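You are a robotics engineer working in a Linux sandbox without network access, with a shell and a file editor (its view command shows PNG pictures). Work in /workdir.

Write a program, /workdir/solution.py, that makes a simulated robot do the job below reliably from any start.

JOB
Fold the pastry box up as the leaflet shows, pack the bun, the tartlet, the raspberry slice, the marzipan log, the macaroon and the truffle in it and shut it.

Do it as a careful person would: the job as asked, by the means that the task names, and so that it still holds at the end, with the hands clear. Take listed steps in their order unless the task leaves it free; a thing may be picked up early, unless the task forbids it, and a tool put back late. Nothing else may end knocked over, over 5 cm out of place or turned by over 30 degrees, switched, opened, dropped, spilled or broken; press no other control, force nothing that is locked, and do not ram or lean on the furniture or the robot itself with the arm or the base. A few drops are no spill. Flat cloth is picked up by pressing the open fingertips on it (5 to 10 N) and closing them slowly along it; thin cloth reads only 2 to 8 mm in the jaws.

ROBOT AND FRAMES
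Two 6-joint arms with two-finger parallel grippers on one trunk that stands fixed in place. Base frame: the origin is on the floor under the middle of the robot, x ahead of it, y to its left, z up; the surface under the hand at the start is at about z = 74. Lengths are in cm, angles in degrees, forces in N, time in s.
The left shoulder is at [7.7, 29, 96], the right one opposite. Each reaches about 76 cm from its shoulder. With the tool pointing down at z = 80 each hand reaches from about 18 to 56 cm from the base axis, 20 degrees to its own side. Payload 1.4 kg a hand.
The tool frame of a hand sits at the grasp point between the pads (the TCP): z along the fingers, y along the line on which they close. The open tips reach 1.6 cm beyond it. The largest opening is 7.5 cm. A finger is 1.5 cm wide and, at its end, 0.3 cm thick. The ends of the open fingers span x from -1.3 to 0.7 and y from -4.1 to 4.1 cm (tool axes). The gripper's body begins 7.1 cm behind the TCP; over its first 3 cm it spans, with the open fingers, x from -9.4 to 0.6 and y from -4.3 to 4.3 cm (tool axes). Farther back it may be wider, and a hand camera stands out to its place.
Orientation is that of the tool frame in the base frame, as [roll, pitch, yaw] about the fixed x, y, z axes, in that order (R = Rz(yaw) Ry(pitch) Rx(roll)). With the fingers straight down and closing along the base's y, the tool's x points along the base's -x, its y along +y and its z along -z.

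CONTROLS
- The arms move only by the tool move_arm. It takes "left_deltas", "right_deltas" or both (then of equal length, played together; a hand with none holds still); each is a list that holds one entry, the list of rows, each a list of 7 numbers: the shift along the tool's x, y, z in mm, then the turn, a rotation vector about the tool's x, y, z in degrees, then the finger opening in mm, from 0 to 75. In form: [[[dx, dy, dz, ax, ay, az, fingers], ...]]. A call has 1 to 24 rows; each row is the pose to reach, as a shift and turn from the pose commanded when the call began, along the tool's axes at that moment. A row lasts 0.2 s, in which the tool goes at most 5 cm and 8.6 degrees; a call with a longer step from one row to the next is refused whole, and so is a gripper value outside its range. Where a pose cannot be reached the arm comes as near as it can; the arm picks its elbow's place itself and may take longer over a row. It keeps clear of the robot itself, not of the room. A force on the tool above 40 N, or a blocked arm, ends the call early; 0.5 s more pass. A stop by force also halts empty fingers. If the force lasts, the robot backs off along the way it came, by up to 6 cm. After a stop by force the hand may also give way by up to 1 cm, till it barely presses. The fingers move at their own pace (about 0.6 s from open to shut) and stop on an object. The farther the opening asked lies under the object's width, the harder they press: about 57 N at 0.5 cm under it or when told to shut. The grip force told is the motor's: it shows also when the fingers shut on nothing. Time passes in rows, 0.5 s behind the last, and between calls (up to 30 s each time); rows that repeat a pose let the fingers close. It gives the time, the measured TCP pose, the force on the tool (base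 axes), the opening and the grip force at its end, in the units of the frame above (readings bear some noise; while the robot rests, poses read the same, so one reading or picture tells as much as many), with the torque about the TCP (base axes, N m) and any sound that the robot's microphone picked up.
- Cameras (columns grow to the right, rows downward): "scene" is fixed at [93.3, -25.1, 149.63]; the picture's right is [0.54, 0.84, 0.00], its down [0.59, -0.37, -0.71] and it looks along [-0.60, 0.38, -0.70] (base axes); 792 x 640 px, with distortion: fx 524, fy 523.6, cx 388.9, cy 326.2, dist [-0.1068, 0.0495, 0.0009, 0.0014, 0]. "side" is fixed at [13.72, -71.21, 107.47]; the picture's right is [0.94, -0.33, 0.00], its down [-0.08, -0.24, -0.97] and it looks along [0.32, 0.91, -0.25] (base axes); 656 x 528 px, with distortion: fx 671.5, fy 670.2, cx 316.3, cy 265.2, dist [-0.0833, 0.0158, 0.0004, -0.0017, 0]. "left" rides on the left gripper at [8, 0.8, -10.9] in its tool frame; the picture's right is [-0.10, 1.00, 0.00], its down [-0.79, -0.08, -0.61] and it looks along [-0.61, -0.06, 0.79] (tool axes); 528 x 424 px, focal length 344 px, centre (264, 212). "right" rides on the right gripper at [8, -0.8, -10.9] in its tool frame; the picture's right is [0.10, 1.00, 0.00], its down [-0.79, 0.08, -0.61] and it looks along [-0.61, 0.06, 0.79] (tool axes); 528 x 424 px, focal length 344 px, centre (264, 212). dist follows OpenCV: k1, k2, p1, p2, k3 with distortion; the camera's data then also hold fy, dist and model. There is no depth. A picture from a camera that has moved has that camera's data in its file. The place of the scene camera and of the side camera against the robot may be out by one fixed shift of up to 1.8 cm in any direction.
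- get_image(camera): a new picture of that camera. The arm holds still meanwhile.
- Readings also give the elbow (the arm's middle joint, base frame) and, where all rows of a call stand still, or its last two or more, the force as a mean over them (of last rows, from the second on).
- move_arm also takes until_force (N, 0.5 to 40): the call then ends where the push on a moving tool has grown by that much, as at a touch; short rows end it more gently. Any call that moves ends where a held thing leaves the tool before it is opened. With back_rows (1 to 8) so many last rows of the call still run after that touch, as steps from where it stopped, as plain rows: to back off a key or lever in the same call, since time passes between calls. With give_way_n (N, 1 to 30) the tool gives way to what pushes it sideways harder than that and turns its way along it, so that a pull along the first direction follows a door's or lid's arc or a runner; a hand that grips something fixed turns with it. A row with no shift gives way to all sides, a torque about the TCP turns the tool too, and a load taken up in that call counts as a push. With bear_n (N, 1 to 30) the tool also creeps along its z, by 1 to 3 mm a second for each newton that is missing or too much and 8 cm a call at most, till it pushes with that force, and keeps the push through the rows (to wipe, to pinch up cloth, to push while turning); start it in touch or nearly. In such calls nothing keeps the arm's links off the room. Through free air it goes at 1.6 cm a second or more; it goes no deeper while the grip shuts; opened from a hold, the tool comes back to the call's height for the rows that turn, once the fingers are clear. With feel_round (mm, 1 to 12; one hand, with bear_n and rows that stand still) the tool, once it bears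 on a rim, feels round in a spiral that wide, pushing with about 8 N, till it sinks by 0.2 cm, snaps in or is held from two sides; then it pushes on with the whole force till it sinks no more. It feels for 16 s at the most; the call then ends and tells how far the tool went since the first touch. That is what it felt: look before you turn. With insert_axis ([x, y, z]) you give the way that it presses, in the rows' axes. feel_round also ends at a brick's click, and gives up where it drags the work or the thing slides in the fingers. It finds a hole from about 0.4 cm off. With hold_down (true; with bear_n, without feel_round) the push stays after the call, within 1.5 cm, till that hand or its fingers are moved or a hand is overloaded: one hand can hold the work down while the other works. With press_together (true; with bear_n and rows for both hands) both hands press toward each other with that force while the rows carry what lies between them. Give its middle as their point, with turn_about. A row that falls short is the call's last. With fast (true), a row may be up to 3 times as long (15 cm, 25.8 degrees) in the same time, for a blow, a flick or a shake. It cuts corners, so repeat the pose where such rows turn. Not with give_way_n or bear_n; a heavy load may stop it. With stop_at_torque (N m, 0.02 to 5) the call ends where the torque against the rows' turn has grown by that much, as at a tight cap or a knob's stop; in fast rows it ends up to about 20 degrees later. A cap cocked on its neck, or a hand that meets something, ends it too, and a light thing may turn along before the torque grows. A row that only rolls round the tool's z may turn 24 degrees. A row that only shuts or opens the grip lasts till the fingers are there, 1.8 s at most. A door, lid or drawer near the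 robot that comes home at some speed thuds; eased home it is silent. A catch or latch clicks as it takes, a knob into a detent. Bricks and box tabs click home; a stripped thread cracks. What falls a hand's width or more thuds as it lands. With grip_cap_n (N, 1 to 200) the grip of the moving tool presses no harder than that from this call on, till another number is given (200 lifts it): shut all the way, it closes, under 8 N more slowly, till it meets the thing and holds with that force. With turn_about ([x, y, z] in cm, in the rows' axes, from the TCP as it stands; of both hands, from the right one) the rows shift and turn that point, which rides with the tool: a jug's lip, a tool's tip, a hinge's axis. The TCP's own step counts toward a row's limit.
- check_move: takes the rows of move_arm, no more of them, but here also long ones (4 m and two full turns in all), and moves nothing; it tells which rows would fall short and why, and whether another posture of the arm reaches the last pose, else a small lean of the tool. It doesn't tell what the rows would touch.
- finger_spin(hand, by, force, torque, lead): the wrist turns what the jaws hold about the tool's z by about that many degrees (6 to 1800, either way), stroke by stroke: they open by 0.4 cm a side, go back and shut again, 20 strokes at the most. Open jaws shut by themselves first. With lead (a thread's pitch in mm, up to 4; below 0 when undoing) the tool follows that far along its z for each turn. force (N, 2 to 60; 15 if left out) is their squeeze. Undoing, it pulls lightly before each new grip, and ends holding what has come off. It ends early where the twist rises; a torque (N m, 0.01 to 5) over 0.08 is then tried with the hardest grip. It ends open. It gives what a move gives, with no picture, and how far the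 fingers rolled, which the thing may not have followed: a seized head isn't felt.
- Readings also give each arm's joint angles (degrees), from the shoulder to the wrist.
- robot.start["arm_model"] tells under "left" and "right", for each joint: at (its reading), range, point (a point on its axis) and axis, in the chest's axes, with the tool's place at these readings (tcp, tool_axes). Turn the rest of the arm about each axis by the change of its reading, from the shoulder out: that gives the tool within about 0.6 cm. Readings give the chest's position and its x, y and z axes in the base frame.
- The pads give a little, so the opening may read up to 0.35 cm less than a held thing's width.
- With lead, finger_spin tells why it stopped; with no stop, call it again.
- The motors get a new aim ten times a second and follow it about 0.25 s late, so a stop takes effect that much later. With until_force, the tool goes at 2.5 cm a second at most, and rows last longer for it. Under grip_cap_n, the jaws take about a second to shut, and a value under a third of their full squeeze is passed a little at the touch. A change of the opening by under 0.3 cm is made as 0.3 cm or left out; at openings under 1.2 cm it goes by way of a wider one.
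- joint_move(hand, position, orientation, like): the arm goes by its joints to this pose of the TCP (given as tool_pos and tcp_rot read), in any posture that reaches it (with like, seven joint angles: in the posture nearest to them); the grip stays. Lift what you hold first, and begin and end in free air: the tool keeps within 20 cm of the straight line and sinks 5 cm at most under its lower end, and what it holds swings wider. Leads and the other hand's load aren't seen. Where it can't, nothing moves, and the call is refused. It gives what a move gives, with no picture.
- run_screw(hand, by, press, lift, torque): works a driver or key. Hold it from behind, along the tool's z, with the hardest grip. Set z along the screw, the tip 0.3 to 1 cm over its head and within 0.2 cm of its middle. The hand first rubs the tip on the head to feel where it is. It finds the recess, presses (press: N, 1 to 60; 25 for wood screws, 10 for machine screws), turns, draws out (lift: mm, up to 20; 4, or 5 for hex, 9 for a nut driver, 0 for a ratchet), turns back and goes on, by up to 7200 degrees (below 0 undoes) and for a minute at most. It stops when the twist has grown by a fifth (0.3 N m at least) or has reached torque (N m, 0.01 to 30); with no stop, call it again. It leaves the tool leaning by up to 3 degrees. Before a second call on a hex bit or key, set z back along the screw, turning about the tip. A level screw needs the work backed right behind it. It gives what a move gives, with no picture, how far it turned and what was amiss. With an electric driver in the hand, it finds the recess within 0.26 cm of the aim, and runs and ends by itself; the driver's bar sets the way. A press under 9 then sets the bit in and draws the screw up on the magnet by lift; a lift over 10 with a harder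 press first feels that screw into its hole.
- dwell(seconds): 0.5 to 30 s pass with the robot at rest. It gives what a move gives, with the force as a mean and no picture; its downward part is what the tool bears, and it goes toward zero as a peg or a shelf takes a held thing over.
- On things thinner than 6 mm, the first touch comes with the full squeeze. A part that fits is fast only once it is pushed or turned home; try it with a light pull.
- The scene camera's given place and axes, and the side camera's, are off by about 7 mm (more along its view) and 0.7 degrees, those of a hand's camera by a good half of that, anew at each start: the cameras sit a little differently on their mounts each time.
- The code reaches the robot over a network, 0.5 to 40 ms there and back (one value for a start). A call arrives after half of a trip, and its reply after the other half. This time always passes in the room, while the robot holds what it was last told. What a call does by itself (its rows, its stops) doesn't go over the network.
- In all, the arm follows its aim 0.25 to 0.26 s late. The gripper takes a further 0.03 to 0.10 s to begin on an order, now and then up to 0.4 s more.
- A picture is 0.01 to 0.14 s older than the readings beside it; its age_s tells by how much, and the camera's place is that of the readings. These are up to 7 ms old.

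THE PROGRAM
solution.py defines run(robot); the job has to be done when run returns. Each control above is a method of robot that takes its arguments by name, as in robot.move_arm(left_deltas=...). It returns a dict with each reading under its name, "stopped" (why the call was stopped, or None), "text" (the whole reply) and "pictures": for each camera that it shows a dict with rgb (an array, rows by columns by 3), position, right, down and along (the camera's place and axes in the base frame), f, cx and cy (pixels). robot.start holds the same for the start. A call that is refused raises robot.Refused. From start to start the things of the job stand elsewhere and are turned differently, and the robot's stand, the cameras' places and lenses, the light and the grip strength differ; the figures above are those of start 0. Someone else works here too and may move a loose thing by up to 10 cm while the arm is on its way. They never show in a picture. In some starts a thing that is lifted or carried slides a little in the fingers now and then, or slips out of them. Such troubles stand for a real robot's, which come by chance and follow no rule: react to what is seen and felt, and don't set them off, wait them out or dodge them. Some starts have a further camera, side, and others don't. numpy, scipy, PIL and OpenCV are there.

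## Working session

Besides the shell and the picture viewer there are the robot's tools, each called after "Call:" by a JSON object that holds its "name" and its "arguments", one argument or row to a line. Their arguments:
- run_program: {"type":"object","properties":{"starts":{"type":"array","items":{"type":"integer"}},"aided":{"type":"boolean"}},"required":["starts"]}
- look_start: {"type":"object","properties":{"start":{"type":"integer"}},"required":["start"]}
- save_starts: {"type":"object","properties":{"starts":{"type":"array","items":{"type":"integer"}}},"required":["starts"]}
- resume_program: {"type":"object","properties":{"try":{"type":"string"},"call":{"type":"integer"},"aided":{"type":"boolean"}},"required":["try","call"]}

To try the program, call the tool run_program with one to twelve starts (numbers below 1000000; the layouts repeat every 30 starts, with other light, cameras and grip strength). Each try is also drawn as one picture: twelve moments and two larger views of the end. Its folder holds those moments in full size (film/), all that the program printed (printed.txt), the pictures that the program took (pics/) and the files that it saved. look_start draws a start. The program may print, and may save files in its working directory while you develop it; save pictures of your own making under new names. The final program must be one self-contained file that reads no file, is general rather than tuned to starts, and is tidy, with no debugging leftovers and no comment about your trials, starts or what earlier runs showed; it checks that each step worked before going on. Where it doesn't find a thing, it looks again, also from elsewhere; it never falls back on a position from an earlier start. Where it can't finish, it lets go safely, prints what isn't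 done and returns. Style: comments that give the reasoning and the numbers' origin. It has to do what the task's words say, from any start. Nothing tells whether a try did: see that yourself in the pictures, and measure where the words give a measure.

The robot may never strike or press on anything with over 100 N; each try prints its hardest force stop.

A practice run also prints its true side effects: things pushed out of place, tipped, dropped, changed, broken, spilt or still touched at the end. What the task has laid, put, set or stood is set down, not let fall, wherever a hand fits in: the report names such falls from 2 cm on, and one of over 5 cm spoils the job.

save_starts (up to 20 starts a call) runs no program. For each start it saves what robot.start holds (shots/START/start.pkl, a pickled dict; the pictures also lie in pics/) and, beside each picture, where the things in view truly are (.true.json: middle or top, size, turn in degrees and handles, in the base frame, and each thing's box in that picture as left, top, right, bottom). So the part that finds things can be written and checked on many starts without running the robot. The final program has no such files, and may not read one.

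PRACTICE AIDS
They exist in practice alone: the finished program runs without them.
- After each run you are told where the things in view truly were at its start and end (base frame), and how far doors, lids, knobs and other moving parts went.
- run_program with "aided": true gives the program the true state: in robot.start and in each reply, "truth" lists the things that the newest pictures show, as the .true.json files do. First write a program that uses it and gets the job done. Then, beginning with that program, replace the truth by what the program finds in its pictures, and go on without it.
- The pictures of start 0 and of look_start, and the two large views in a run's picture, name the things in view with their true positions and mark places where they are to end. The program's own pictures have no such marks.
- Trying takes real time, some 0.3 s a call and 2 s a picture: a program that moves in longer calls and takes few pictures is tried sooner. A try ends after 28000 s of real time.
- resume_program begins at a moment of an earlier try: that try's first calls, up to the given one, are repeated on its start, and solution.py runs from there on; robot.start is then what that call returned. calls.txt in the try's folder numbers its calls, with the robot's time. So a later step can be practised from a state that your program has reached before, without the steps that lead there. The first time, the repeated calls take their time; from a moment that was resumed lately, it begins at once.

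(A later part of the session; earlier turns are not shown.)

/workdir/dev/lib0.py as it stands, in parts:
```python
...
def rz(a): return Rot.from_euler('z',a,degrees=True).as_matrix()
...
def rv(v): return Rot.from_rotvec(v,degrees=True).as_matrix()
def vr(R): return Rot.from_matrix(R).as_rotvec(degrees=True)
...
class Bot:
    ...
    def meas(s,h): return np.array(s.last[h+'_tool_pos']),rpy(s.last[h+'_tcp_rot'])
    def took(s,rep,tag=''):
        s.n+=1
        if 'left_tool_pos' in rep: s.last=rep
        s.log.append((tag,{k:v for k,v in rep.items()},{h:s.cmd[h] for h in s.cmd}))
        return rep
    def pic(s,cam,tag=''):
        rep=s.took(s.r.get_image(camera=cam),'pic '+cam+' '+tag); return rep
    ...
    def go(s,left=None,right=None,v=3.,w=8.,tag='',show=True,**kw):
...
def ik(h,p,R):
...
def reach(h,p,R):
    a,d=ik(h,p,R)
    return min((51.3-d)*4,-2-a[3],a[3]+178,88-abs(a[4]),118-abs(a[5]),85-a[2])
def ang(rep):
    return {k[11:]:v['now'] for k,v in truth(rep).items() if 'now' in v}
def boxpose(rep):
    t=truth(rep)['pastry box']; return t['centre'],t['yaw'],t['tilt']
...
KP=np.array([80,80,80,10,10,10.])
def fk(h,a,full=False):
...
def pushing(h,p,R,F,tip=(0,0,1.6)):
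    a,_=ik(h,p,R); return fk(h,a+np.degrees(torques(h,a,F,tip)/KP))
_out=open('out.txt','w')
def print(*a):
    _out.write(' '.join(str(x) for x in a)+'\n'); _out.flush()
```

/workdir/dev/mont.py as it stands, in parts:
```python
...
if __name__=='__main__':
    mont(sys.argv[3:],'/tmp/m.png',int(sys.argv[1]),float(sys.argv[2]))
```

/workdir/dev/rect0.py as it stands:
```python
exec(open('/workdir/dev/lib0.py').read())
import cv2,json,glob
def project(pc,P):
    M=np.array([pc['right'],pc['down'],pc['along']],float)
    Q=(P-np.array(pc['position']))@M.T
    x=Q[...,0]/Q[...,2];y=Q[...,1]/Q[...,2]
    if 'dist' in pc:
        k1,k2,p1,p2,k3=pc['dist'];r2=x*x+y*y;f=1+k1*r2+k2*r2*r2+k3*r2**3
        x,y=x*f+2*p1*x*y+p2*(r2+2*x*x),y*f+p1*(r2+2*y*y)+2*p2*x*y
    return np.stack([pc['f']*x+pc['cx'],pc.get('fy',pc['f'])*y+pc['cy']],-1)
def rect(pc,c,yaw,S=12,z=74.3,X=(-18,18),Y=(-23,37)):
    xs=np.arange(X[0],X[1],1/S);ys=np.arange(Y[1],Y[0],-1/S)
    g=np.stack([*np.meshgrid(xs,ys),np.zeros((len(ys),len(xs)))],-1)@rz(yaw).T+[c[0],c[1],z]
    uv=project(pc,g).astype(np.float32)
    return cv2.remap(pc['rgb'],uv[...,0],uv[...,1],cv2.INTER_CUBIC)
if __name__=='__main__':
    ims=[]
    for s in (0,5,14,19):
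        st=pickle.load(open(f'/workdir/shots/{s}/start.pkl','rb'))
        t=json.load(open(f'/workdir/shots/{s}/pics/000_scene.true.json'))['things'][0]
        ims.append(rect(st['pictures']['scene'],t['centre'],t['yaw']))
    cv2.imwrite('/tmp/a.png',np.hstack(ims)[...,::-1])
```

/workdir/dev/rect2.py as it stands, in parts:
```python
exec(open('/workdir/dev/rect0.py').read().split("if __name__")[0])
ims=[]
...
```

```bash
cd /workdir; cut -c1-170 runs/015_start10/out.txt
```

```text
== left side {'mode': 'cap', 'N': 17, 'P': 28}
level    A 3.33 0.20 B -4.13 0.33 roll -1.0 o 7.46 g 0.1 F 1 18 ang 0.0 41.6 25.3 -88.0
press    A 5.84 -0.08 B -1.65 0.30 roll -1.9 o 7.5 g 0.1 F -1 28 ang 0.1 41.6 25.3 -88.0
close    A 4.53 -0.17 B -1.81 0.30 roll -3.2 o 6.36 g 15.3 F 1 27 ang 0.2 41.6 25.3 -88.0
roll 4   A 4.55 0.50 B -1.77 0.22 roll 3.5 o 6.32 g 13.3 F 1 29 ang 9.2 41.6 25.3 -88.0
roll 8   A 4.50 0.87 B -1.73 0.19 roll 7.3 o 6.27 g 14.6 F 0 27 ang 14.4 41.6 25.3 -88.0
roll 12  A 4.36 1.28 B -1.76 0.15 roll 11.5 o 6.22 g 14.9 F 1 27 ang 20.2 41.6 25.3 -88.0
roll 16  A 4.17 1.59 B -1.44 0.08 roll 16.0 o 5.81 g 15.2 F 1 28 ang 25.3 41.6 25.3 -88.0
roll 20  A 4.11 1.74 B -0.65 0.06 roll 20.5 o 5.05 g 8.2 F 2 23 ang 27.3 41.6 25.3 -88.0
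roll 25  A 4.05 1.79 B 0.08 0.01 roll 25.2 o 4.35 g 16.6 F 2 25 ang 29.1 41.6 25.3 -88.0
roll 30  A 3.93 2.04 B 0.09 0.01 roll 28.9 o 4.35 g 17.0 F 2 27 ang 32.7 41.6 25.3 -88.0
roll 36  A 3.69 2.41 B 0.08 -0.02 roll 35.1 o 4.35 g 16.9 F 2 28 ang 38.9 41.6 25.3 -88.0
back     A 7.48 1.05 B -0.02 1.15 roll 0.2 o 7.5 g 0.1 F -1 -0 ang 11.5 41.6 25.3 -88.0
press    A 5.89 -0.03 B -1.60 0.31 roll -1.6 o 7.5 g 0.0 F -0 26 ang 11.5 41.6 25.3 -88.0
close    A 4.43 -0.11 B -1.61 0.30 roll -2.9 o 6.05 g 15.7 F -1 28 ang 11.7 41.6 25.3 -88.0
roll 4   A 4.44 0.53 B -1.53 0.22 roll 4.0 o 5.98 g 15.7 F 0 28 ang 20.8 41.6 25.3 -88.0
roll 8   A 4.36 0.85 B -1.53 0.19 roll 7.4 o 5.93 g 16.5 F 0 27 ang 25.5 41.6 25.3 -88.0
roll 12  A 4.25 1.21 B -1.25 0.13 roll 12.1 o 5.61 g 10.4 F 0 26 ang 31.0 41.6 25.3 -88.0
roll 16  A 4.07 1.41 B -0.64 0.11 roll 16.4 o 4.88 g 9.6 F 1 25 ang 34.0 41.6 25.3 -88.0
roll 20  A 4.07 1.50 B -0.12 0.02 roll 20.5 o 4.44 g 15.0 F 2 25 ang 36.1 41.6 25.3 -88.0
roll 25  A 3.97 1.74 B -0.11 -0.01 roll 24.2 o 4.44 g 13.7 F 2 25 ang 39.9 41.6 25.3 -88.0
roll 30  A 3.81 2.02 B -0.07 -0.05 roll 29.0 o 4.4 g 15.9 F 2 26 ang 44.7 41.6 25.3 -88.0
roll 36  A 3.58 2.41 B -0.04 -0.07 roll 35.3 o 4.39 g 15.2 F 2 26 ang 51.0 41.6 25.3 -88.0
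back     A 7.43 1.21 B -0.07 1.31 roll 0.3 o 7.5 g 0.0 F -1 2 ang 20.8 41.6 25.3 -88.0
press    A 5.74 -0.02 B -1.76 0.31 roll -1.5 o 7.5 g 0.1 F 1 28 ang 20.8 41.6 25.3 -88.0
close    A 4.23 -0.13 B -1.70 0.30 roll -3.1 o 5.95 g 14.8 F 1 28 ang 21.0 41.6 25.3 -88.0
roll 4   A 4.31 0.55 B -1.51 0.22 roll 4.2 o 5.83 g 16.4 F -0 27 ang 31.0 41.6 25.3 -88.0
roll 8   A 4.17 0.85 B -1.49 0.17 roll 7.8 o 5.71 g 13.6 F -1 27 ang 35.8 41.6 25.3 -88.0
roll 12  A 3.93 1.14 B -1.35 0.14 roll 11.8 o 5.37 g 10.2 F -0 26 ang 40.7 41.6 25.3 -88.0
roll 16  A 3.92 1.30 B -0.35 0.06 roll 17.2 o 4.45 g 9.3 F 0 26 ang 43.9 41.6 25.3 -88.0
roll 20  A 3.85 1.40 B -0.14 0.02 roll 20.1 o 4.23 g 14.6 F 1 26 ang 45.7 41.6 25.3 -88.0
roll 25  A 3.72 1.63 B -0.16 -0.03 roll 24.2 o 4.22 g 14.4 F 2 27 ang 50.0 41.6 25.3 -88.0
roll 30  A 3.55 1.95 B -0.12 -0.04 roll 29.5 o 4.18 g 15.9 F 1 25 ang 55.5 41.6 25.3 -88.0
roll 36  A 3.35 2.26 B -0.09 -0.07 roll 35.2 o 4.15 g 14.9 F 2 26 ang 61.2 41.6 25.3 -88.0
back     A 7.31 1.19 B -0.19 1.27 roll 0.4 o 7.5 g 0.0 F -1 -1 ang 28.2 41.6 25.3 -88.0
press    A 5.94 0.30 B -1.56 0.32 roll 0.9 o 7.5 g 0.0 F -1 17 ang 28.2 41.6 25.3 -88.0
o 6      A 4.50 0.25 B -1.48 0.27 roll 0.9 o 5.98 g 0.1 F 2 15 ang 28.2 41.6 25.4 -88.0
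o 5      A 4.01 0.30 B -0.97 0.24 roll 1.8 o 4.98 g 0.3 F 1 16 ang 30.5 41.6 25.3 -89.0
o 4      A 3.56 0.38 B -0.59 0.24 roll 3.0 o 4.15 g 9.3 F 2 15 ang 33.0 41.7 25.0 -88.0
o 3      A 3.15 0.79 B -0.17 0.65 roll 3.5 o 3.32 g 17.0 F 4 18 ang 39.6 41.7 24.9 -89.0
o 2.4    A 2.57 1.51 B -0.02 1.09 roll 10.1 o 2.62 g 16.7 F 3 20 ang 53.0 41.7 24.8 -89.0
o 2      A 2.18 1.92 B -0.05 1.33 roll 15.9 o 2.31 g 22.3 F 4 19 ang 62.4 41.7 24.8 -89.0
over     A 1.79 2.31 B -0.12 1.58 roll 22.0 o 2.04 g 15.4 F 1 14 ang 72.3 41.7 24.8 -89.0
free     A 1.88 7.98 B -0.59 8.00 roll 0.6 o 2.47 g 0.0 F 0 -1 ang 36.2 41.5 24.3 -87.0
{'left side': 36.2, 'left front ear': -0.1, 'left back ear': -0.0, 'front wall': -0.0, 'back wall': -0.1, 'wall top': -0.0, 'inner wall': -0.0, 'left lid wing': 0.0}
== right side {'mode': 'slide', 'P': 28, 'over': 25}
level    A 3.41 0.33 B -4.07 0.23 roll 0.7 o 7.48 g 0.1 F -3 18 ang -0.1 41.5 24.3 -87.0
press    A 5.57 0.04 B -1.89 0.14 roll -1.5 o 7.46 g 0.1 F -4 26 ang 0.0 41.5 24.3 -87.0
close    A 4.74 0.04 B -1.52 0.16 roll -1.8 o 6.26 g 10.4 F 0 26 ang 0.2 41.5 23.9 -86.0
roll 4   A 4.65 0.55 B -1.56 0.15 roll 3.0 o 6.22 g 8.9 F 2 27 ang 6.3 41.5 23.9 -86.0
roll 8   A 4.46 0.97 B -1.35 0.16 roll 7.3 o 5.87 g 8.4 F 2 25 ang 11.7 41.5 23.9 -86.0
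roll 12  A 4.32 1.23 B -1.43 0.11 roll 10.3 o 5.85 g 6.3 F 2 28 ang 15.6 41.5 23.9 -86.0
roll 16  A 4.16 1.64 B -1.26 0.12 roll 15.0 o 5.63 g 10.6 F 2 26 ang 21.1 41.5 23.9 -86.0
roll 20  A 4.01 2.01 B -1.25 0.15 roll 18.7 o 5.58 g 8.1 F 2 27 ang 25.6 41.5 23.9 -86.0
roll 25  A 3.55 2.29 B -0.97 0.20 roll 24.1 o 4.98 g 0.1 F 2 26 ang 7.7 41.5 24.1 -86.0
back     A 5.86 1.44 B -1.60 1.32 roll 0.2 o 7.46 g 0.0 F -2 -1 ang 7.7 41.5 24.2 -86.0
press    A 5.62 0.04 B -1.83 0.14 roll -1.4 o 7.46 g 0.1 F -1 25 ang 7.7 41.5 24.2 -86.0
close    A 4.65 0.02 B -1.47 0.14 roll -1.8 o 6.12 g 12.5 F -0 25 ang 7.6 41.6 23.8 -86.0
roll 4   A 4.57 0.54 B -1.51 0.13 roll 3.1 o 6.09 g 9.8 F 0 27 ang 14.0 41.6 23.8 -86.0
STOPPED stopped in row 2 (left hand): the force on the tool passed its limit at 40 N (the readings are from after the stop); the commanded pose is now the measured one
roll 8   A 4.37 0.84 B -1.20 0.45 roll 3.3 o 5.58 g 0.1 F -0 -0 ang 9.6 41.5 24.1 -87.0
back     A 6.11 2.04 B -1.38 1.84 roll 0.8 o 7.5 g 0.1 F -2 2 ang 9.6 41.5 24.2 -87.0
press    A 5.72 0.04 B -1.76 0.14 roll -1.4 o 7.48 g 0.0 F -3 28 ang 9.6 41.5 24.2 -87.0
close    A 4.77 -0.01 B -1.28 0.11 roll -1.8 o 6.05 g 14.4 F -2 27 ang 9.5 41.6 23.7 -86.0
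roll 4   A 4.59 0.45 B -1.40 0.10 roll 2.6 o 6.0 g 10.9 F 1 28 ang 15.2 41.6 23.7 -86.0
roll 8   A 4.36 0.87 B -1.22 0.08 roll 7.3 o 5.63 g 7.4 F 2 28 ang 21.2 41.6 23.7 -86.0
roll 12  A 4.23 1.21 B -1.25 0.08 roll 11.0 o 5.59 g 5.6 F 2 27 ang 25.9 41.6 23.7 -86.0
roll 16  A 4.12 1.49 B -1.07 0.08 roll 14.5 o 5.37 g 10.3 F 2 28 ang 29.8 41.6 23.7 -86.0
roll 20  A 3.97 1.90 B -1.07 0.12 roll 18.8 o 5.34 g 8.1 F 2 29 ang 34.9 41.6 23.7 -86.0
roll 25  A 3.73 2.24 B -0.85 0.15 roll 23.8 o 5.03 g 6.3 F 1 29 ang 39.5 41.6 23.8 -86.0
roll 30  A 3.50 2.64 B -0.83 0.18 roll 29.0 o 4.98 g 2.7 F 1 30 ang 45.4 41.6 23.8 -86.0
roll 36  A 3.19 3.02 B -0.83 0.20 roll 34.4 o 4.91 g 0.1 F 3 29 ang 51.5 41.6 23.8 -86.0
back     A 6.52 1.20 B -0.94 1.06 roll 0.4 o 7.46 g 0.1 F -3 2 ang 21.3 41.6 23.9 -86.0
press    A 5.51 0.04 B -1.94 0.14 roll -1.5 o 7.45 g 0.1 F -5 29 ang 21.3 41.5 23.9 -86.0
close    A 4.42 0.00 B -1.55 0.12 roll -1.8 o 5.97 g 12.0 F -1 27 ang 21.3 41.6 23.3 -86.0
roll 4   A 4.34 0.48 B -1.53 0.12 roll 2.8 o 5.88 g 7.0 F 2 28 ang 27.7 41.6 23.3 -86.0
roll 8   A 4.12 0.84 B -1.47 0.11 roll 6.8 o 5.64 g 9.2 F 2 28 ang 33.4 41.6 23.3 -86.0
roll 12  A 3.96 1.26 B -1.50 0.13 roll 11.0 o 5.58 g 4.4 F 1 29 ang 39.2 41.6 23.3 -86.0
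roll 16  A 3.73 1.55 B -1.27 0.13 roll 15.2 o 5.2 g 2.3 F 1 28 ang 44.4 41.6 23.4 -86.0
roll 20  A 3.59 1.82 B -1.30 0.13 roll 18.4 o 5.17 g 0.0 F 2 28 ang 48.5 41.6 23.4 -86.0
back     A 5.84 1.07 B -1.64 0.93 roll 0.3 o 7.48 g 0.0 F -3 0 ang 22.0 41.6 23.5 -86.0
press    A 5.09 0.01 B -2.36 0.13 roll -1.6 o 7.45 g 0.0 F -6 28 ang 22.0 41.6 23.5 -86.0
STOPPED stopped in row 3 (left hand): the force on the tool passed its limit at 40 N (the readings are from after the stop); the commanded pose is now the measured one
close    A 4.40 0.31 B -2.34 0.49 roll -2.2 o 6.75 g 0.1 F -0 1 ang 22.0 41.6 23.2 -86.0
roll 4   A 4.20 0.54 B -2.22 0.15 roll 2.8 o 6.44 g 0.6 F 2 28 ang 26.7 41.6 23.2 -86.0
back     A 5.06 1.34 B -2.39 1.16 roll 0.7 o 7.45 g 0.0 F 1 0 ang 23.1 41.6 23.2 -86.0
{'right side': 23.1, 'right front ear': 0.2, 'right back ear': 0.3, 'front wall': 0.4, 'back wall': 0.1, 'wall top': -0.0, 'inner wall': -0.0}
```

```bash
cd /workdir
cat > /tmp/f.py <<'E'
import sys
exec(open('/workdir/dev/rect0.py').read().split("if __name__")[0].replace("_out=open('out.txt','w')","_out=sys.stdout"))
ims=[]
for s in map(int,sys.argv[1:]):
    st=pickle.load(open(f'/workdir/shots/{s}/start.pkl','rb'))
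    S=3.2
    im=rect(st['pictures']['scene'],(0,0),-90,S=S,z=74,X=(-75,45),Y=(0,100)).copy()
    f=lambda x,y:(int((75-y)*S),int((100-x)*S))
    for yy in(30,-30):
        cv2.circle(im,f(6,yy),int(53*S),(0,0,255),1); cv2.circle(im,f(6,yy),int(68*S),(0,200,255),1)
    cv2.putText(im,str(s),(3,18),0,.7,(255,0,0),2); ims.append(im)
cv2.imwrite('/tmp/m.png',np.vstack([np.hstack(ims[i:i+5]) for i in range(0,len(ims),5)])[...,::-1])
E
python /tmp/f.py 0 1 2 3 4 5 6 7 8 9 10 11 12 13 14
```

```text
(no output)
```

View /tmp/m.png

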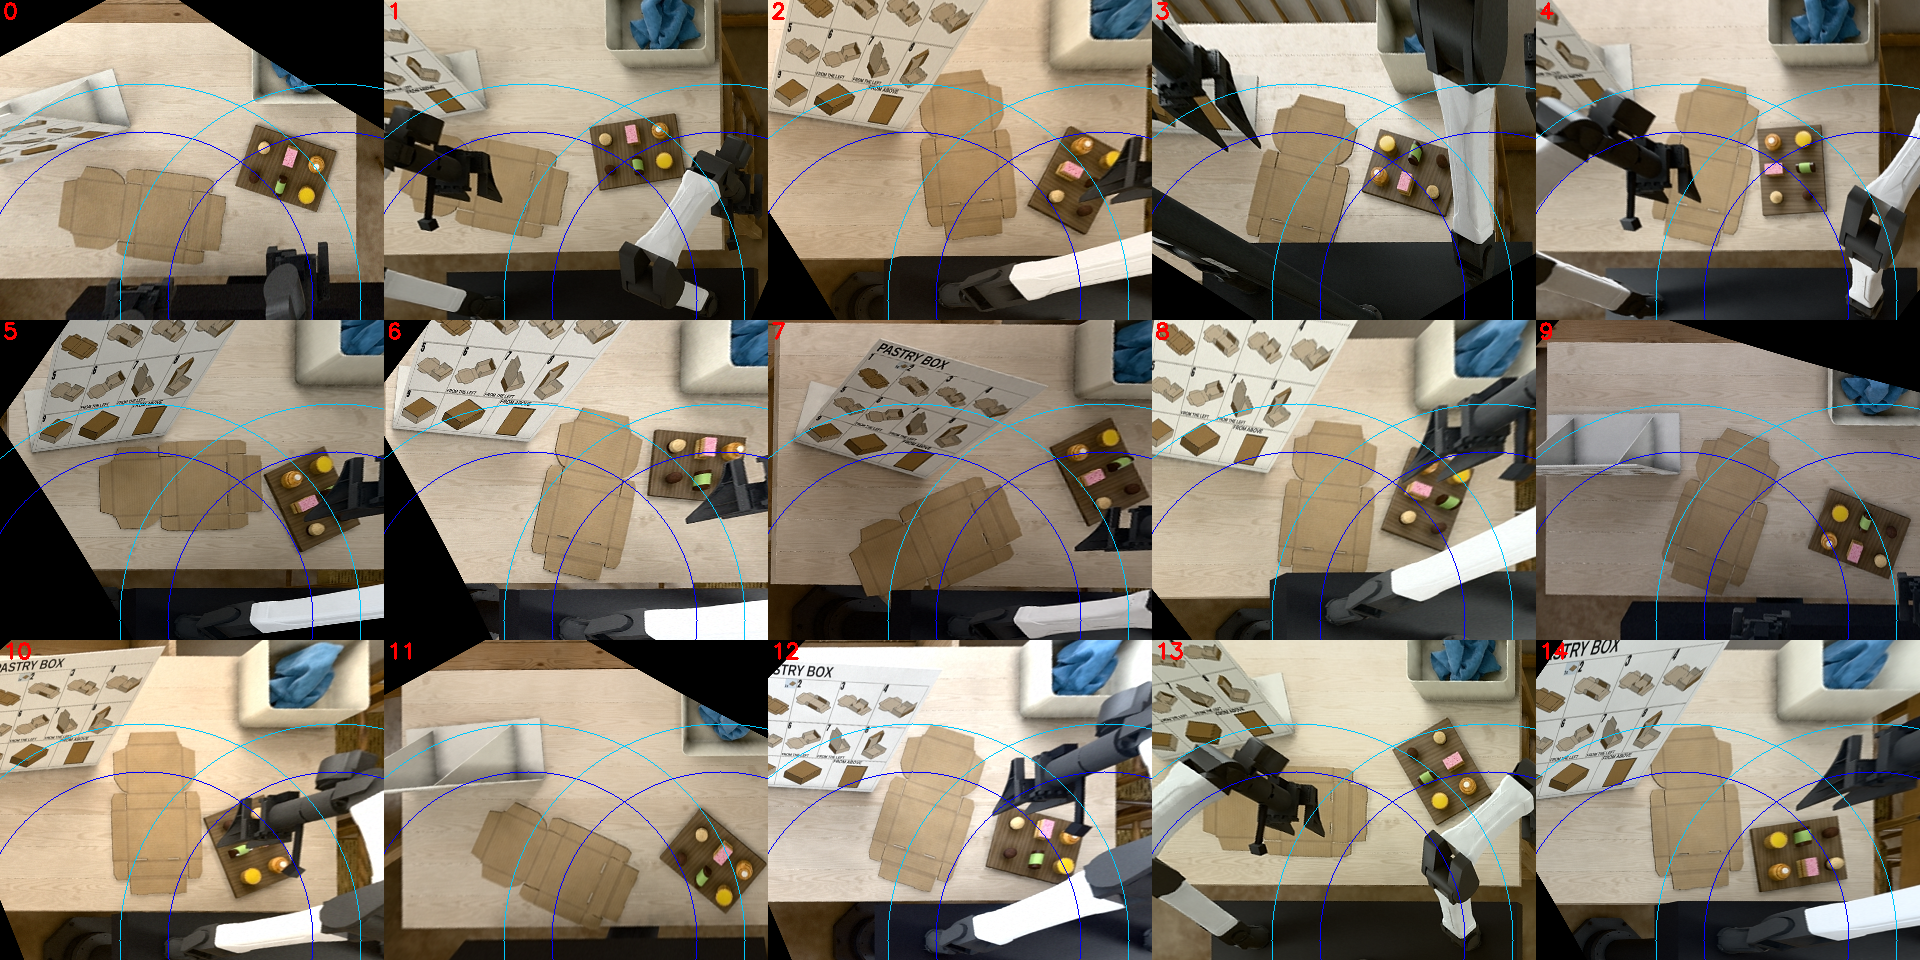

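```bash
cd /workdir; cat > dev/lib1.py <<'E'
def unit(v): v=np.array(v,float); return v/np.linalg.norm(v)
UP=np.array([0,0,1.])
def frame(b):
    c,yaw,_=boxpose(b.last); return np.array([c[0],c[1],74.]),rz(yaw)
def tool(y,z=(0,0,-1)):
    z=unit(z); y=unit(y-np.dot(y,z)*z); return np.column_stack([np.cross(y,z),y,z])
def crease(b,p,u):
    def f():
        c,Rb=frame(b); return c+Rb@[*p,0],Rb@[*u,0]
    return f
def wrench(h,p,R,F,at,M=(0,0,0)):
    a,_=ik(h,p,R); t,_,ax,pt=fk(h,a,True)
    tq=np.cross(ax,np.array(at)-pt)@np.array(F,float)/100+ax@np.array(M,float)
    return fk(h,a+np.degrees(tq/KP))
def stat(b,h,t,names):
    r=b.last; p,R=b.meas(h); c,Rb=frame(b); A=ang(r)
    print(f"{t:9s} tip",Rb.T@(p+R@[0,0,1.6]-c),'z',Rb.T@R[:,2],'o',r[h+'_opening'],'g',r[h+'_grasp_force'],'F',Rb.T@r[h+'_force'],'T',Rb.T@r[h+'_wrist_torque'],[A.get(n) for n in names],*boxpose(r)); return A.get(names[0])
def pinch(b,h,cf,L,name,sg,P=27,clear=.7,N=17,PA=4,top=45):
    c,u=cf(); R0=tool(sg*u); ax=np.cross(u,UP)   # positive turn about ax lifts the outer end
    bias=0; z0=.3
    def pose(bb,phi,o,F,dz=0,share=0):
        R=rv(ax*(phi+bias))@R0; tip=np.array([0,-sg*(o/2+.15),1.6]); p=c-u*(bb+.15)+UP*(z0+dz)-R@tip
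        return (*pushing(h,p,R,F,tip*[1,1-2*share,1]),o*10) if F is not None else (p,R,o*10)
    def show(t,r):
        p,R=b.meas(h); o=r[h+'_opening']; A=p+R@[0,sg*o/2,1.6]-c; B=p+R@[0,-sg*o/2,1.6]-c
        print(f"{t:8s} A {A@u:.2f} {A[2]:.2f} B {B@u:.2f} {B[2]:.2f} roll {vr(R@R0.T)@ax-bias:.1f} o {o} g {r[h+'_grasp_force']} F {np.array(r[h+'_force'])@u:.0f} {r[h+'_force'][2]:.0f} ang {ang(r).get(name)}",*boxpose(r)[0][:2],boxpose(r)[1]); return ang(r).get(name,-9)
    G=lambda way,**k: b.go(**{h:way},show=False,**k)
    F=[0,0,-P]
    G([pose(4,0,7.5,None,8),pose(4,0,7.5,None,2)],grip_cap_n=200)
    r=G([pose(4,0,7.5,None),pose(4,0,7.5,[0,0,-20],share=.5)],v=.7); show('level',r)
    p,R=b.meas(h); bias=vr(R@R0.T)@ax; z0=(p+R@[0,0,1.6])[2]-74
    G([pose(4,0,7.5,None,1.2)],v=1); th=0
    for ps in range(4):
      c,u=cf(); bb=min(7.5-L*np.cos(np.radians(th))-clear,3); P0=21; sh=PA/(P0+PA)
      G([pose(bb,-2.3,7.5,None,1.2)],v=1)
      r=G([pose(bb,-2.3,7.5,None),pose(bb,-2.3,7.5,[0,0,-P0-PA],share=sh)],v=.7)
      p=pose(bb,-2.5,7.5-clear,[0,0,-P0-PA],share=sh)
      r=G([(p[0],p[1],0)]*8,grip_cap_n=N); show('close',r)
      for phi in range(9,top+1,9):
        pb,Rb=b.meas(h); o=b.last[h+'_opening']; bb=-(pb+Rb@[0,-sg*o/2,1.6]-c)@u
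        p=pose(bb,phi,o,F)
        r=G([(p[0],p[1],0)]*2,w=2); a=show(f'roll {phi}',r)
        if r[h+'_grasp_force']<1.5 or r[h+'_opening']<2: break
      r=G([pose(bb,phi,min(7.5,o+1.5),F),pose(bb,phi,min(7.5,o+1.5),F),pose(bb,0,7.5,None,1.2)],grip_cap_n=200); th=show('back',r)
      if th>25: break
    return bias,z0
def overfold(b,h,cf,L,name,sg,th,tops,bias,z0,hold=0,low=False):
    c,u=cf(); R0=rv(np.cross(u,UP)*bias)@tool(sg*u); ax=np.cross(u,UP); c=c+UP*(z0-.15)
    G=lambda way,**k: b.go(**{h:way},show=False,**k)
    def pose(a,s,o,F=None,sh=0):
        R=rv(ax*(a-90))@R0; p=c+u*sh-R@[0,0,1.6+s]
        return (*wrench(h,p,R,[0,0,-F],c),o) if F else (p,R,o)
    e=L*np.cos(np.radians(th)); a0=max(75,min(th,90))
    if not low: G([pose(a0,7,75,sh=e/3)])
    G([pose(a0,1.3,75,sh=e/3)])
    G([pose(a0,1.3,0,sh=e/3)]*4,grip_cap_n=200); stat(b,h,'grip',[name])
    c,u=cf(); c=c+UP*(z0-.15); p,R=b.meas(h); s=max(.3,((p+R@[0,0,1.6]-c)[2])/-R[2,2]); s=min(s,2.5)
    for top in tops:
        G([pose(a,s,0,7) for a in np.linspace(a0,top,6)]); stat(b,h,f'top {top}',[name])
        if hold: b.took(b.r.dwell(seconds=hold))
    back=min(max(.73*top-17,50),100)
    G([pose(a,s,0,3) for a in np.linspace(top,back,4)]+[pose(back,s,40)]*3+[pose(back,s+5,40),pose(90,9,40)]); return stat(b,h,'free',[name])
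def ear(b,h,sx,sy,name,top=150,Mp=.8,flip=1):
    """sx,sy: corner signs; plates point to the ear's tip (flip=1) or to the hinge"""
    G=lambda way,**k: b.go(**{h:way},show=False,**k)
    c,Rb=frame(b); H=c+Rb@[9.15*sx,7.82*sy,0]; d=Rb@[0,sy,0]; sgn=sx*sy
    def pose(a,z,o,M=0,F=0):
        Q=rz(a*sgn); x=-flip*Q@d; R=np.column_stack([x,np.cross(-UP,x),-UP]); p=H+Q@d*(2.2 if flip>0 else 4.6)+UP*(z+1.6)
        return (*wrench(h,p,R,[0,0,-F],H,Rb@[M*sy,0,0]),o) if M else (p,R,o)
    print('reach',[round(reach(h,*pose(a,1,0)[:2])) for a in (0,50,100,150)])
    G([pose(0,9,30)]); G([pose(0,1.2,30)]); G([pose(0,1.2,0)]*3); stat(b,h,'grip',[name]); 
    G([pose(0,1.2,0,Mp,3)]); stat(b,h,'bias',[name])
    for a in (30,60,90,120,top):
        G([pose(x,1.2,0,Mp,3) for x in np.linspace(a-25,a,5)]); stat(b,h,f'ear {a}',[name,name.split()[0]+' side'])
    b.pic(h)
    G([pose(x,1.2,0,Mp,3) for x in np.linspace(top,95,8)]+[pose(95,1.2,20)]*3+[pose(95,9,20)]); return stat(b,h,'free',[name,name.split()[0]+' side'])
E
cat > dev/e8.py <<'E'
def main(robot,b):
    h='left'
    cf=crease(b,(-9.15,-1),(-1,0)); n='left side'
    bz=pinch(b,h,cf,4.8,n,1); th=ang(b.last)[n]
    th=overfold(b,h,cf,4.8,n,1,th,[90],*bz,low=True)
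    th=overfold(b,h,cf,4.8,n,1,th,[90],*bz,hold=15)
    th=overfold(b,h,cf,4.8,n,1,th,[120],*bz)
    th=overfold(b,h,cf,4.8,n,1,th,[150],*bz)
    th=overfold(b,h,cf,4.8,n,1,th,[45],*bz)
    th=overfold(b,h,cf,4.8,n,1,th,[152],*bz)
    b.pic(h); b.pic('side')
    ear(b,h,-1,-1,'left front ear'); b.pic('side')
E
cat dev/lib0.py dev/lib1.py dev/e8.py > solution.py
```

```text
(no output)
```

Call:
{"name": "run_program", "arguments": {
  "starts": [10],
  "aided": true
}}

```text
start 10: the program ran to its end; ended at 150 s after 78 calls; force stops 0; side effects: none; picture: runs/016_start10/film.png
truly, at the start (base frame, cm): pastry box middle [41.6, 25.3, 74.1], turned -88.0 degrees; bun middle [31.9, -11.0, 75.8], turned 112.0 degrees; pastry box inside top [41.8, 25.3, 74.3], turned -88.0 degrees; tartlet middle [28.4, -2.1, 75.6], turned 112.0 degrees; raspberry slice middle [39.8, -7.9, 75.7], turned 112.0 degrees; marzipan log middle [36.3, 1.1, 75.9], turned 112.0 degrees; macaroon middle [47.7, -4.7, 75.9], turned 112.0 degrees; truffle middle [44.2, 4.2, 75.9], turned 112.0 degrees; pastry box front wall middle [31.0, 25.0, 74.1], turned to -0.0 degrees (shut 90.0, open 0.0); pastry box wall top middle [28.3, 24.9, 74.1], turned to -0.0 degrees (shut 90.0, open 0.0); pastry box inner wall middle [25.6, 24.8, 74.1], turned to 0.0 degrees (shut 90.0, open 0.0); pastry box right front ear middle [31.2, 13.4, 74.1], turned to -0.0 degrees (shut 90.0, open 0.0); pastry box right side middle [41.9, 13.7, 74.1], turned to 0.0 degrees (shut 90.0, open 0.0); pastry box left front ear middle [30.5, 36.5, 74.1], turned to -0.0 degrees (shut 90.0, open 0.0); pastry box left side middle [41.3, 36.8, 74.1], turned to 0.0 degrees (shut 90.0, open 0.0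); pastry box back wall middle [52.2, 25.6, 74.1], turned to -0.0 degrees (shut 90.0, open 0.0)
truly, at the end (base frame, cm): pastry box middle [41.7, 29.6, 74.2], turned -93.0 degrees; bun middle [31.9, -11.0, 75.8], turned 112.0 degrees; pastry box inside top [41.8, 29.6, 74.3], turned -93.0 degrees; tartlet middle [28.4, -2.1, 75.6], turned 112.0 degrees; raspberry slice middle [39.8, -7.9, 75.7], turned 112.0 degrees; marzipan log middle [36.3, 1.0, 75.9], turned 112.0 degrees; macaroon middle [47.7, -4.7, 75.9], turned 112.0 degrees; truffle middle [44.2, 4.2, 75.9], turned 112.0 degrees; pastry box left front ear middle [31.5, 40.2, 76.4], turned to -2.8 degrees (shut 90.0, open 0.0); pastry box left side middle [42.2, 39.5, 76.4], turned to 71.5 degrees (shut 90.0, open 0.0); pastry box front wall middle [31.1, 30.2, 74.2], turned to 0.1 degrees (shut 90.0, open 0.0); pastry box wall top middle [28.4, 30.3, 74.2], turned to 0.0 degrees (shut 90.0, open 0.0); pastry box inner wall middle [25.7, 30.5, 74.2], turned to 0.0 degrees (shut 90.0, open 0.0); pastry box left back ear middle [52.7, 39.1, 76.4], turned to -2.4 degrees (shut 90.0, open 0.0); pastry box right front ear middle [30.3, 18.7, 74.2], turned to 0.4 degrees (shut 90.0, open 0.0); pastry box back wall middle [52.2, 29.1, 74.2], turned to -0.0 degrees (shut 90.0, open 0.0)
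truly, parts that move: pastry box front wall turns from 90 (shut) to 0 (open) degrees: -0 at the start, -0 to 0.6 on the way, 0.1 at the end; pastry box wall top turns from 90 (shut) to 0 (open) degrees: -0 at the start, -0.1 to -0 on the way, 0 at the end; pastry box inner wall turns from 90 (shut) to 0 (open) degrees: 0 at the start, 0 to 0 on the way, 0 at the end; pastry box right front ear turns from 90 (shut) to 0 (open) degrees: -0 at the start, -0 to 0.4 on the way, 0.4 at the end; pastry box right side turns from 90 (shut) to 0 (open) degrees: 0 at the start, 0 to 0.7 on the way, 0.7 at the end; pastry box left front ear turns from 90 (shut) to 0 (open) degrees: -0 at the start, -9.1 to -0 on the way, -2.8 at the end; pastry box left side turns from 90 (shut) to 0 (open) degrees: 0 at the start, 0 to 143.5 on the way, 71.5 at the end; pastry box back wall turns from 90 (shut) to 0 (open) degrees: -0 at the start, -0.5 to 0.2 on the way, -0 at the end
```

```bash
cd /workdir; cut -c1-200 runs/016_start10/out.txt
```

```text
level    A 3.33 0.20 B -4.13 0.33 roll -1.0 o 7.46 g 0.1 F 1 18 ang 0.0 41.6 25.3 -88.0
close    A 4.55 -0.14 B -1.94 0.31 roll -2.9 o 6.51 g 15.9 F 0 25 ang 0.1 41.6 25.3 -88.0
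roll 9   A 2.10 0.57 B -1.52 0.15 roll 7.6 o 3.64 g 0.1 F -2 25 ang 0.3 41.6 25.4 -88.0
back     A 5.45 1.06 B -2.05 1.18 roll 0.1 o 7.5 g 0.0 F -2 -2 ang 0.3 41.6 25.4 -88.0
close    A 4.61 -0.12 B -1.86 0.33 roll -3.0 o 6.49 g 15.5 F 1 25 ang 0.4 41.6 25.4 -88.0
roll 9   A 4.50 0.98 B -1.83 0.16 roll 8.4 o 6.39 g 15.2 F 2 27 ang 16.0 41.6 25.4 -88.0
roll 18  A 4.12 1.79 B -1.51 0.11 roll 17.6 o 5.87 g 9.5 F 1 24 ang 27.5 41.6 25.4 -88.0
roll 27  A 2.15 1.50 B -1.07 0.01 roll 25.7 o 3.55 g 0.1 F 0 22 ang 7.9 41.6 25.4 -88.0
back     A 5.81 1.02 B -1.57 1.11 roll 0.3 o 7.38 g 0.1 F -1 0 ang 7.9 41.6 25.4 -88.0
close    A 4.60 -0.14 B -1.92 0.29 roll -2.8 o 6.53 g 15.2 F 1 25 ang 8.0 41.6 25.4 -88.0
roll 9   A 4.57 1.04 B -1.75 0.17 roll 8.8 o 6.38 g 15.9 F -1 25 ang 24.3 41.6 25.4 -88.0
roll 18  A 4.20 1.71 B -1.23 0.06 roll 17.9 o 5.68 g 9.5 F 0 26 ang 35.0 41.6 25.4 -88.0
roll 27  A 3.83 2.00 B -0.19 -0.00 roll 27.5 o 4.49 g 5.5 F 3 23 ang 39.2 41.7 25.3 -88.0
roll 36  A 3.56 2.39 B -0.03 -0.03 roll 35.0 o 4.33 g 13.2 F 3 25 ang 46.4 41.7 25.3 -88.0
roll 45  A 3.13 2.91 B -0.03 -0.05 roll 44.1 o 4.33 g 13.5 F 2 26 ang 55.3 41.7 25.3 -88.0
back     A 7.46 0.93 B -0.02 1.05 roll 0.1 o 7.48 g 0.1 F -1 -2 ang 21.6 41.6 25.3 -88.0
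close    A 4.27 -0.09 B -1.96 0.31 roll -2.7 o 6.24 g 14.3 F 0 25 ang 22.3 41.6 25.3 -88.0
roll 9   A 4.05 0.99 B -1.40 0.18 roll 9.5 o 5.51 g 9.6 F -0 24 ang 39.2 41.6 25.3 -88.0
roll 18  A 3.86 1.46 B -0.43 0.08 roll 18.8 o 4.51 g 7.8 F -1 23 ang 47.1 41.6 25.3 -88.0
roll 27  A 3.66 1.74 B -0.11 -0.03 roll 26.1 o 4.17 g 15.0 F 2 25 ang 52.8 41.6 25.3 -88.0
roll 36  A 3.34 2.25 B -0.06 -0.07 roll 35.3 o 4.11 g 16.0 F 1 26 ang 62.2 41.6 25.3 -88.0
roll 45  A 2.95 2.71 B 0.01 -0.03 roll 44.0 o 4.01 g 14.8 F 2 26 ang 71.3 41.6 25.3 -88.0
back     A 7.34 1.03 B -0.12 1.09 roll 0.5 o 7.46 g 0.1 F -0 -3 ang 35.0 41.6 25.3 -88.0
grip      tip [-9.63 -0.86  3.11] z [ 0.31  0.02 -0.95] o 0.2 g 56.0 F [ 0.06 -1.1   6.8 ] T [-0.3  -0.21 -0.04] [74.6] [41.9, 25.8, 74.2] -88.0 0
top 90    tip [-8.88 -1.09  2.9 ] z [ 0.04  0.   -1.  ] o 0.2 g 56.0 F [-1.84  3.53  9.6 ] T [-0.12 -0.14 -0.09] [90.1] [41.9, 25.9, 74.1] -89.0 0
free      tip [-9.31 -1.04  9.  ] z [ 0.02  0.   -1.  ] o 4.01 g 0.1 F [-1.36  8.02 -0.1 ] T [-0.04 -0.04 -0.11] [44.5] [41.9, 25.8, 74.1] -89.0 0
grip      tip [-9.51 -0.92  2.49] z [ 0.3   0.02 -0.95] o 0.2 g 55.8 F [ 2.1 -0.4  4.6] T [-0.15 -0.11  0.02] [75.4] [41.9, 26.5, 74.2] -90.0 0
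top 90    tip [-8.92 -1.01  2.26] z [ 0.04 -0.   -1.  ] o 0.2 g 55.6 F [ 0.2 -0.4  6.2] T [ 0.79 -0.15 -0.12] [90.0] [41.9, 26.6, 74.2] -90.0 0
free      tip [-9.05 -0.98  8.9 ] z [ 0.03  0.   -1.  ] o 4.01 g 0.2 F [-1.62  6.77 -0.3 ] T [-0.02 -0.04 -0.06] [52.2] [41.8, 26.8, 74.2] -91.0 0
grip      tip [-9.32 -0.89  2.13] z [ 0.3   0.01 -0.95] o 0.2 g 56.0 F [-0.66  1.68  3.3 ] T [ 0.02 -0.09  0.02] [75.6] [41.7, 27.6, 74.1] -92.0 0
top 120   tip [-8.26 -1.06  1.32] z [-0.46 -0.01 -0.89] o 0.2 g 56.0 F [-2.09 -0.34  4.8 ] T [-0.23 -0.02 -0.15] [119.8] [41.7, 27.4, 74.2] -91.0 0
free      tip [-9.33 -0.79  9.01] z [ 0.02  0.   -1.  ] o 4.01 g 0.1 F [-2.57  4.91  0.  ] T [-0.02 -0.03 -0.08] [60.1] [41.6, 27.7, 74.1] -92.0 0
grip      tip [-9.15 -0.86  1.72] z [ 0.29  0.01 -0.96] o 0.2 g 56.1 F [-0.34  0.78  1.3 ] T [ 0.08 -0.08 -0.05] [76.1] [41.4, 28.5, 74.1] -93.0 0
top 150   tip [-8.44 -1.02  0.7 ] z [-0.81  0.   -0.58] o 0.29 g 56.3 F [-5.9 -4.7 12.3] T [-0.02 -1.39 -0.14] [142.1] [41.6, 27.5, 74.1] -90.0 0
free      tip [-9.47 -1.44  8.73] z [ 0.02 -0.01 -1.  ] o 4.01 g 0.1 F [ 1.16 -1.66 -1.6 ] T [0.04 0.03 0.08] [73.5] [41.8, 28.2, 74.1] -92.0 0
grip      tip [-9.13 -0.83  1.84] z [ 0.29  0.01 -0.96] o 0.2 g 55.9 F [ 0.53 -2.48  1.8 ] T [ 0.11 -0.03 -0.02] [76.5] [41.6, 28.9, 74.2] -93.0 0
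top 45    tip [-10.22  -0.46   2.05] z [ 0.71  0.05 -0.7 ] o 0.2 g 55.9 F [ 6.13 -4.58  8.4 ] T [ 0.01 -0.05  0.25] [47.5] [41.6, 29.0, 74.2] -94.0 0
free      tip [-9.23 -0.8   8.99] z [ 0.02 -0.   -1.  ] o 4.01 g 0.0 F [ 0.05 -2.8  -0.3 ] T [ 0.04 -0.06 -0.03] [56.6] [41.5, 29.1, 74.2] -93.0 0
grip      tip [-9.19 -0.79  2.01] z [ 0.29  0.01 -0.96] o 0.2 g 55.9 F [-1.61  1.59  2.2 ] T [-0.01 -0.09 -0.07] [76.5] [41.4, 30.1, 74.1] -94.0 0
top 152   tip [-8.18 -0.94  0.76] z [-0.83 -0.   -0.56] o 0.32 g 56.1 F [-5.07 -7.39 12.8 ] T [ 0.31 -1.37 -0.2 ] [143.5] [41.4, 28.9, 74.1] -91.0 0
free      tip [-9.54 -1.29  8.66] z [ 0.02 -0.01 -1.  ] o 4.01 g 0.0 F [ 0.92 -2.35 -1.9 ] T [0.04 0.07 0.04] [78.2] [41.7, 29.6, 74.1] -93.0 0
reach [-35, -25, 30, 56]
NOTE ['left hand out of reach, approached as far as the arm can: row 20 (row 20: joint 6 at its end (1 is at the shoulder); short by 0.4 cm and 9.0 degrees)']
NOTE ['left hand out of reach, approached as far as the arm can: row 1 (row 1: joint 6 at its end (1 is at the shoulder); short by 1.5 cm and 6.0 degrees)']
NOTE ['left hand out of reach, approached as far as the arm can: row 1 (row 1: joint 6 at its end (1 is at the shoulder); short by 1.4 cm and 6.0 degrees)']
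grip      tip [-9.59 -8.59  8.76] z [ 0.    0.01 -1.  ] o 0.0 g 42.9 F [0.06 0.7  0.2 ] T [-0.02 -0.   -0.01] [-2.2] [41.7, 29.6, 74.1] -93.0 0
NOTE ['left hand out of reach, approached as far as the arm can: row 1 (row 1: joint 6 at its end (1 is at the shoulder); short by 1.9 cm and 6.0 degrees)']
bias      tip [-9.75 -8.69  8.72] z [ 0.01  0.01 -1.  ] o 0.0 g 42.1 F [-0.37  1.38  0.8 ] T [-0.02  0.04  0.02] [-2.2] [41.7, 29.6, 74.1] -93.0 0
NOTE ['left hand out of reach, approached as far as the arm can: row 1 (row 1: joint 6 at its end (1 is at the shoulder); short by 1.9 cm and 7.0 degrees)']
ear 30    tip [-9.89 -8.76  8.67] z [ 0.01  0.01 -1.  ] o 0.0 g 42.2 F [0.53 1.43 1.9 ] T [-0.06  0.01  0.03] [-2.2, 78.2] [41.7, 29.6, 74.1] -93.0 0
NOTE ['left hand out of reach, approached as far as the arm can: row 1 (row 1: joint 6 at its end (1 is at the shoulder); short by 1.1 cm and 7.0 degrees)']
ear 60    tip [-9.92 -8.77  8.67] z [ 0.01  0.01 -1.  ] o 0.0 g 42.4 F [0.57 0.63 0.7 ] T [ 0.02 -0.01  0.  ] [-2.2, 78.2] [41.7, 29.6, 74.1] -93.0 0
NOTE ['left hand out of reach, approached as far as the arm can: row 1 (row 1: joint 6 at its end (1 is at the shoulder); short by 0.7 cm and 7.0 degrees)']
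ear 90    tip [-9.97 -8.81  8.66] z [ 0.01  0.01 -1.  ] o 0.0 g 42.1 F [1.37 0.57 0.1 ] T [0.01 0.01 0.05] [-2.2, 78.2] [41.7, 29.6, 74.1] -93.0 0
NOTE ['left hand out of reach, approached as far as the arm can: row 1 (row 1: joint 6 at its end (1 is at the shoulder); short by 0.6 cm and 8.0 degrees)']
ear 120   tip [-10.14  -8.89   8.64] z [ 0.01  0.01 -1.  ] o 0.0 g 42.2 F [0.76 0.74 1.  ] T [-0.01 -0.02  0.  ] [-2.2, 78.2] [41.7, 29.6, 74.1] -93.0 0
NOTE ['left hand out of reach, approached as far as the arm can: row 1 (row 1: joint 6 at its end (1 is at the shoulder); short by 0.4 cm and 8.0 degrees)']
ear 150   tip [-10.13  -9.03   8.54] z [ 0.01  0.01 -1.  ] o 0.0 g 42.6 F [-2.71  1.96 -0.1 ] T [-0.03 -0.03 -0.03] [-2.2, 78.2] [41.7, 29.6, 74.1] -93.0 0
free      tip [-6.9  -7.92  8.41] z [ 0.01 -0.   -1.  ] o 2.01 g 0.1 F [ 0.22 -0.39 -1.5 ] T [ 0.07 -0.01  0.01] [-2.8, 71.5] [41.7, 29.6, 74.2] -93.0 0
```

```bash
cd /workdir
python - <<'E'
s=open('/workdir/dev/lib1.py').read()
s=s.replace("back=min(max(.73*top-17,50),100)","back=min(max(.79*(top-24),50),100)")
s=s.replace("def ear(b,h,sx,sy,name,top=150,Mp=.8,flip=1):","def ear(b,h,sx,sy,name,top=142,Mp=.6,flip=1,a0=0,hold=10):")
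s=s.replace("""    print('reach',[round(reach(h,*pose(a,1,0)[:2])) for a in (0,50,100,150)])
    G([pose(0,9,30)]); G([pose(0,1.2,30)]); G([pose(0,1.2,0)]*3); stat(b,h,'grip',[name]); 
    G([pose(0,1.2,0,Mp,3)]); stat(b,h,'bias',[name])
    for a in (30,60,90,120,top):
        G([pose(x,1.2,0,Mp,3) for x in np.linspace(a-25,a,5)]); stat(b,h,f'ear {a}',[name,name.split()[0]+' side'])
    b.pic(h)
    G([pose(x,1.2,0,Mp,3) for x in np.linspace(top,95,8)]+[pose(95,1.2,20)]*3+[pose(95,9,20)]);""",
"""    while reach(h,*pose(top,1,0)[:2])<1 and top>60: top-=2
    print('top',top,'reach',[round(reach(h,*pose(a,1,0)[:2])) for a in (a0,top)])
    via(b,h,*pose(a0,9,30)); G([pose(a0,1.2,30)]); G([pose(a0,1.2,0)]*3); stat(b,h,'grip',[name]); 
    l=a0
    for a in np.linspace(a0,top,4)[1:]:
        G([pose(x,1.2,0,Mp,3) for x in np.linspace(l,a,8)]); stat(b,h,f'ear {a:.0f}',[name,name.split()[0]+' side']); l=a
    b.took(b.r.dwell(seconds=hold)); stat(b,h,'held',[name,name.split()[0]+' side'])
    bk=.79*(top-24)
    G([pose(x,1.2,0,Mp,3) for x in np.linspace(top,bk,8)]+[pose(bk,1.2,20)]*3+[pose(bk,9,20)]);""")
s+='''
def via(b,h,p,R,o,**k):
    """joint-space line, so that the wrist unwinds the right way"""
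    a0,_=ik(h,*b.cmd[h]); a1,_=ik(h,p,R); n=int(np.abs(a1-a0).max()/7)+1
    return b.go(**{h:[(*fk(h,a0+(a1-a0)*i/n),o) for i in range(1,n+1)]},show=False,**k)
'''
open('/workdir/dev/lib1.py','w').write(s)
E
cat > dev/e8.py <<'E'
def main(robot,b):
    h='left'
    for s,n in((-1,'left side'),(1,'right side')):
        cf=crease(b,(9.15*s,-1),(s,0))
        bz=pinch(b,h,cf,4.8,n,-s,N=13 if s<0 else 15,clear=1); th=ang(b.last)[n]
        th=overfold(b,h,cf,4.8,n,-s,th,[142],*bz,low=True,hold=8 if s<0 else 20)
    b.pic(h)
    ear(b,h,-1,-1,'left front ear',flip=-1); b.pic(h)
    ear(b,h,1,-1,'right front ear',flip=-1,Mp=.01); b.pic(h); b.pic('side')
E
cat dev/lib0.py dev/lib1.py dev/e8.py > solution.py
```

```text
(no output)
```

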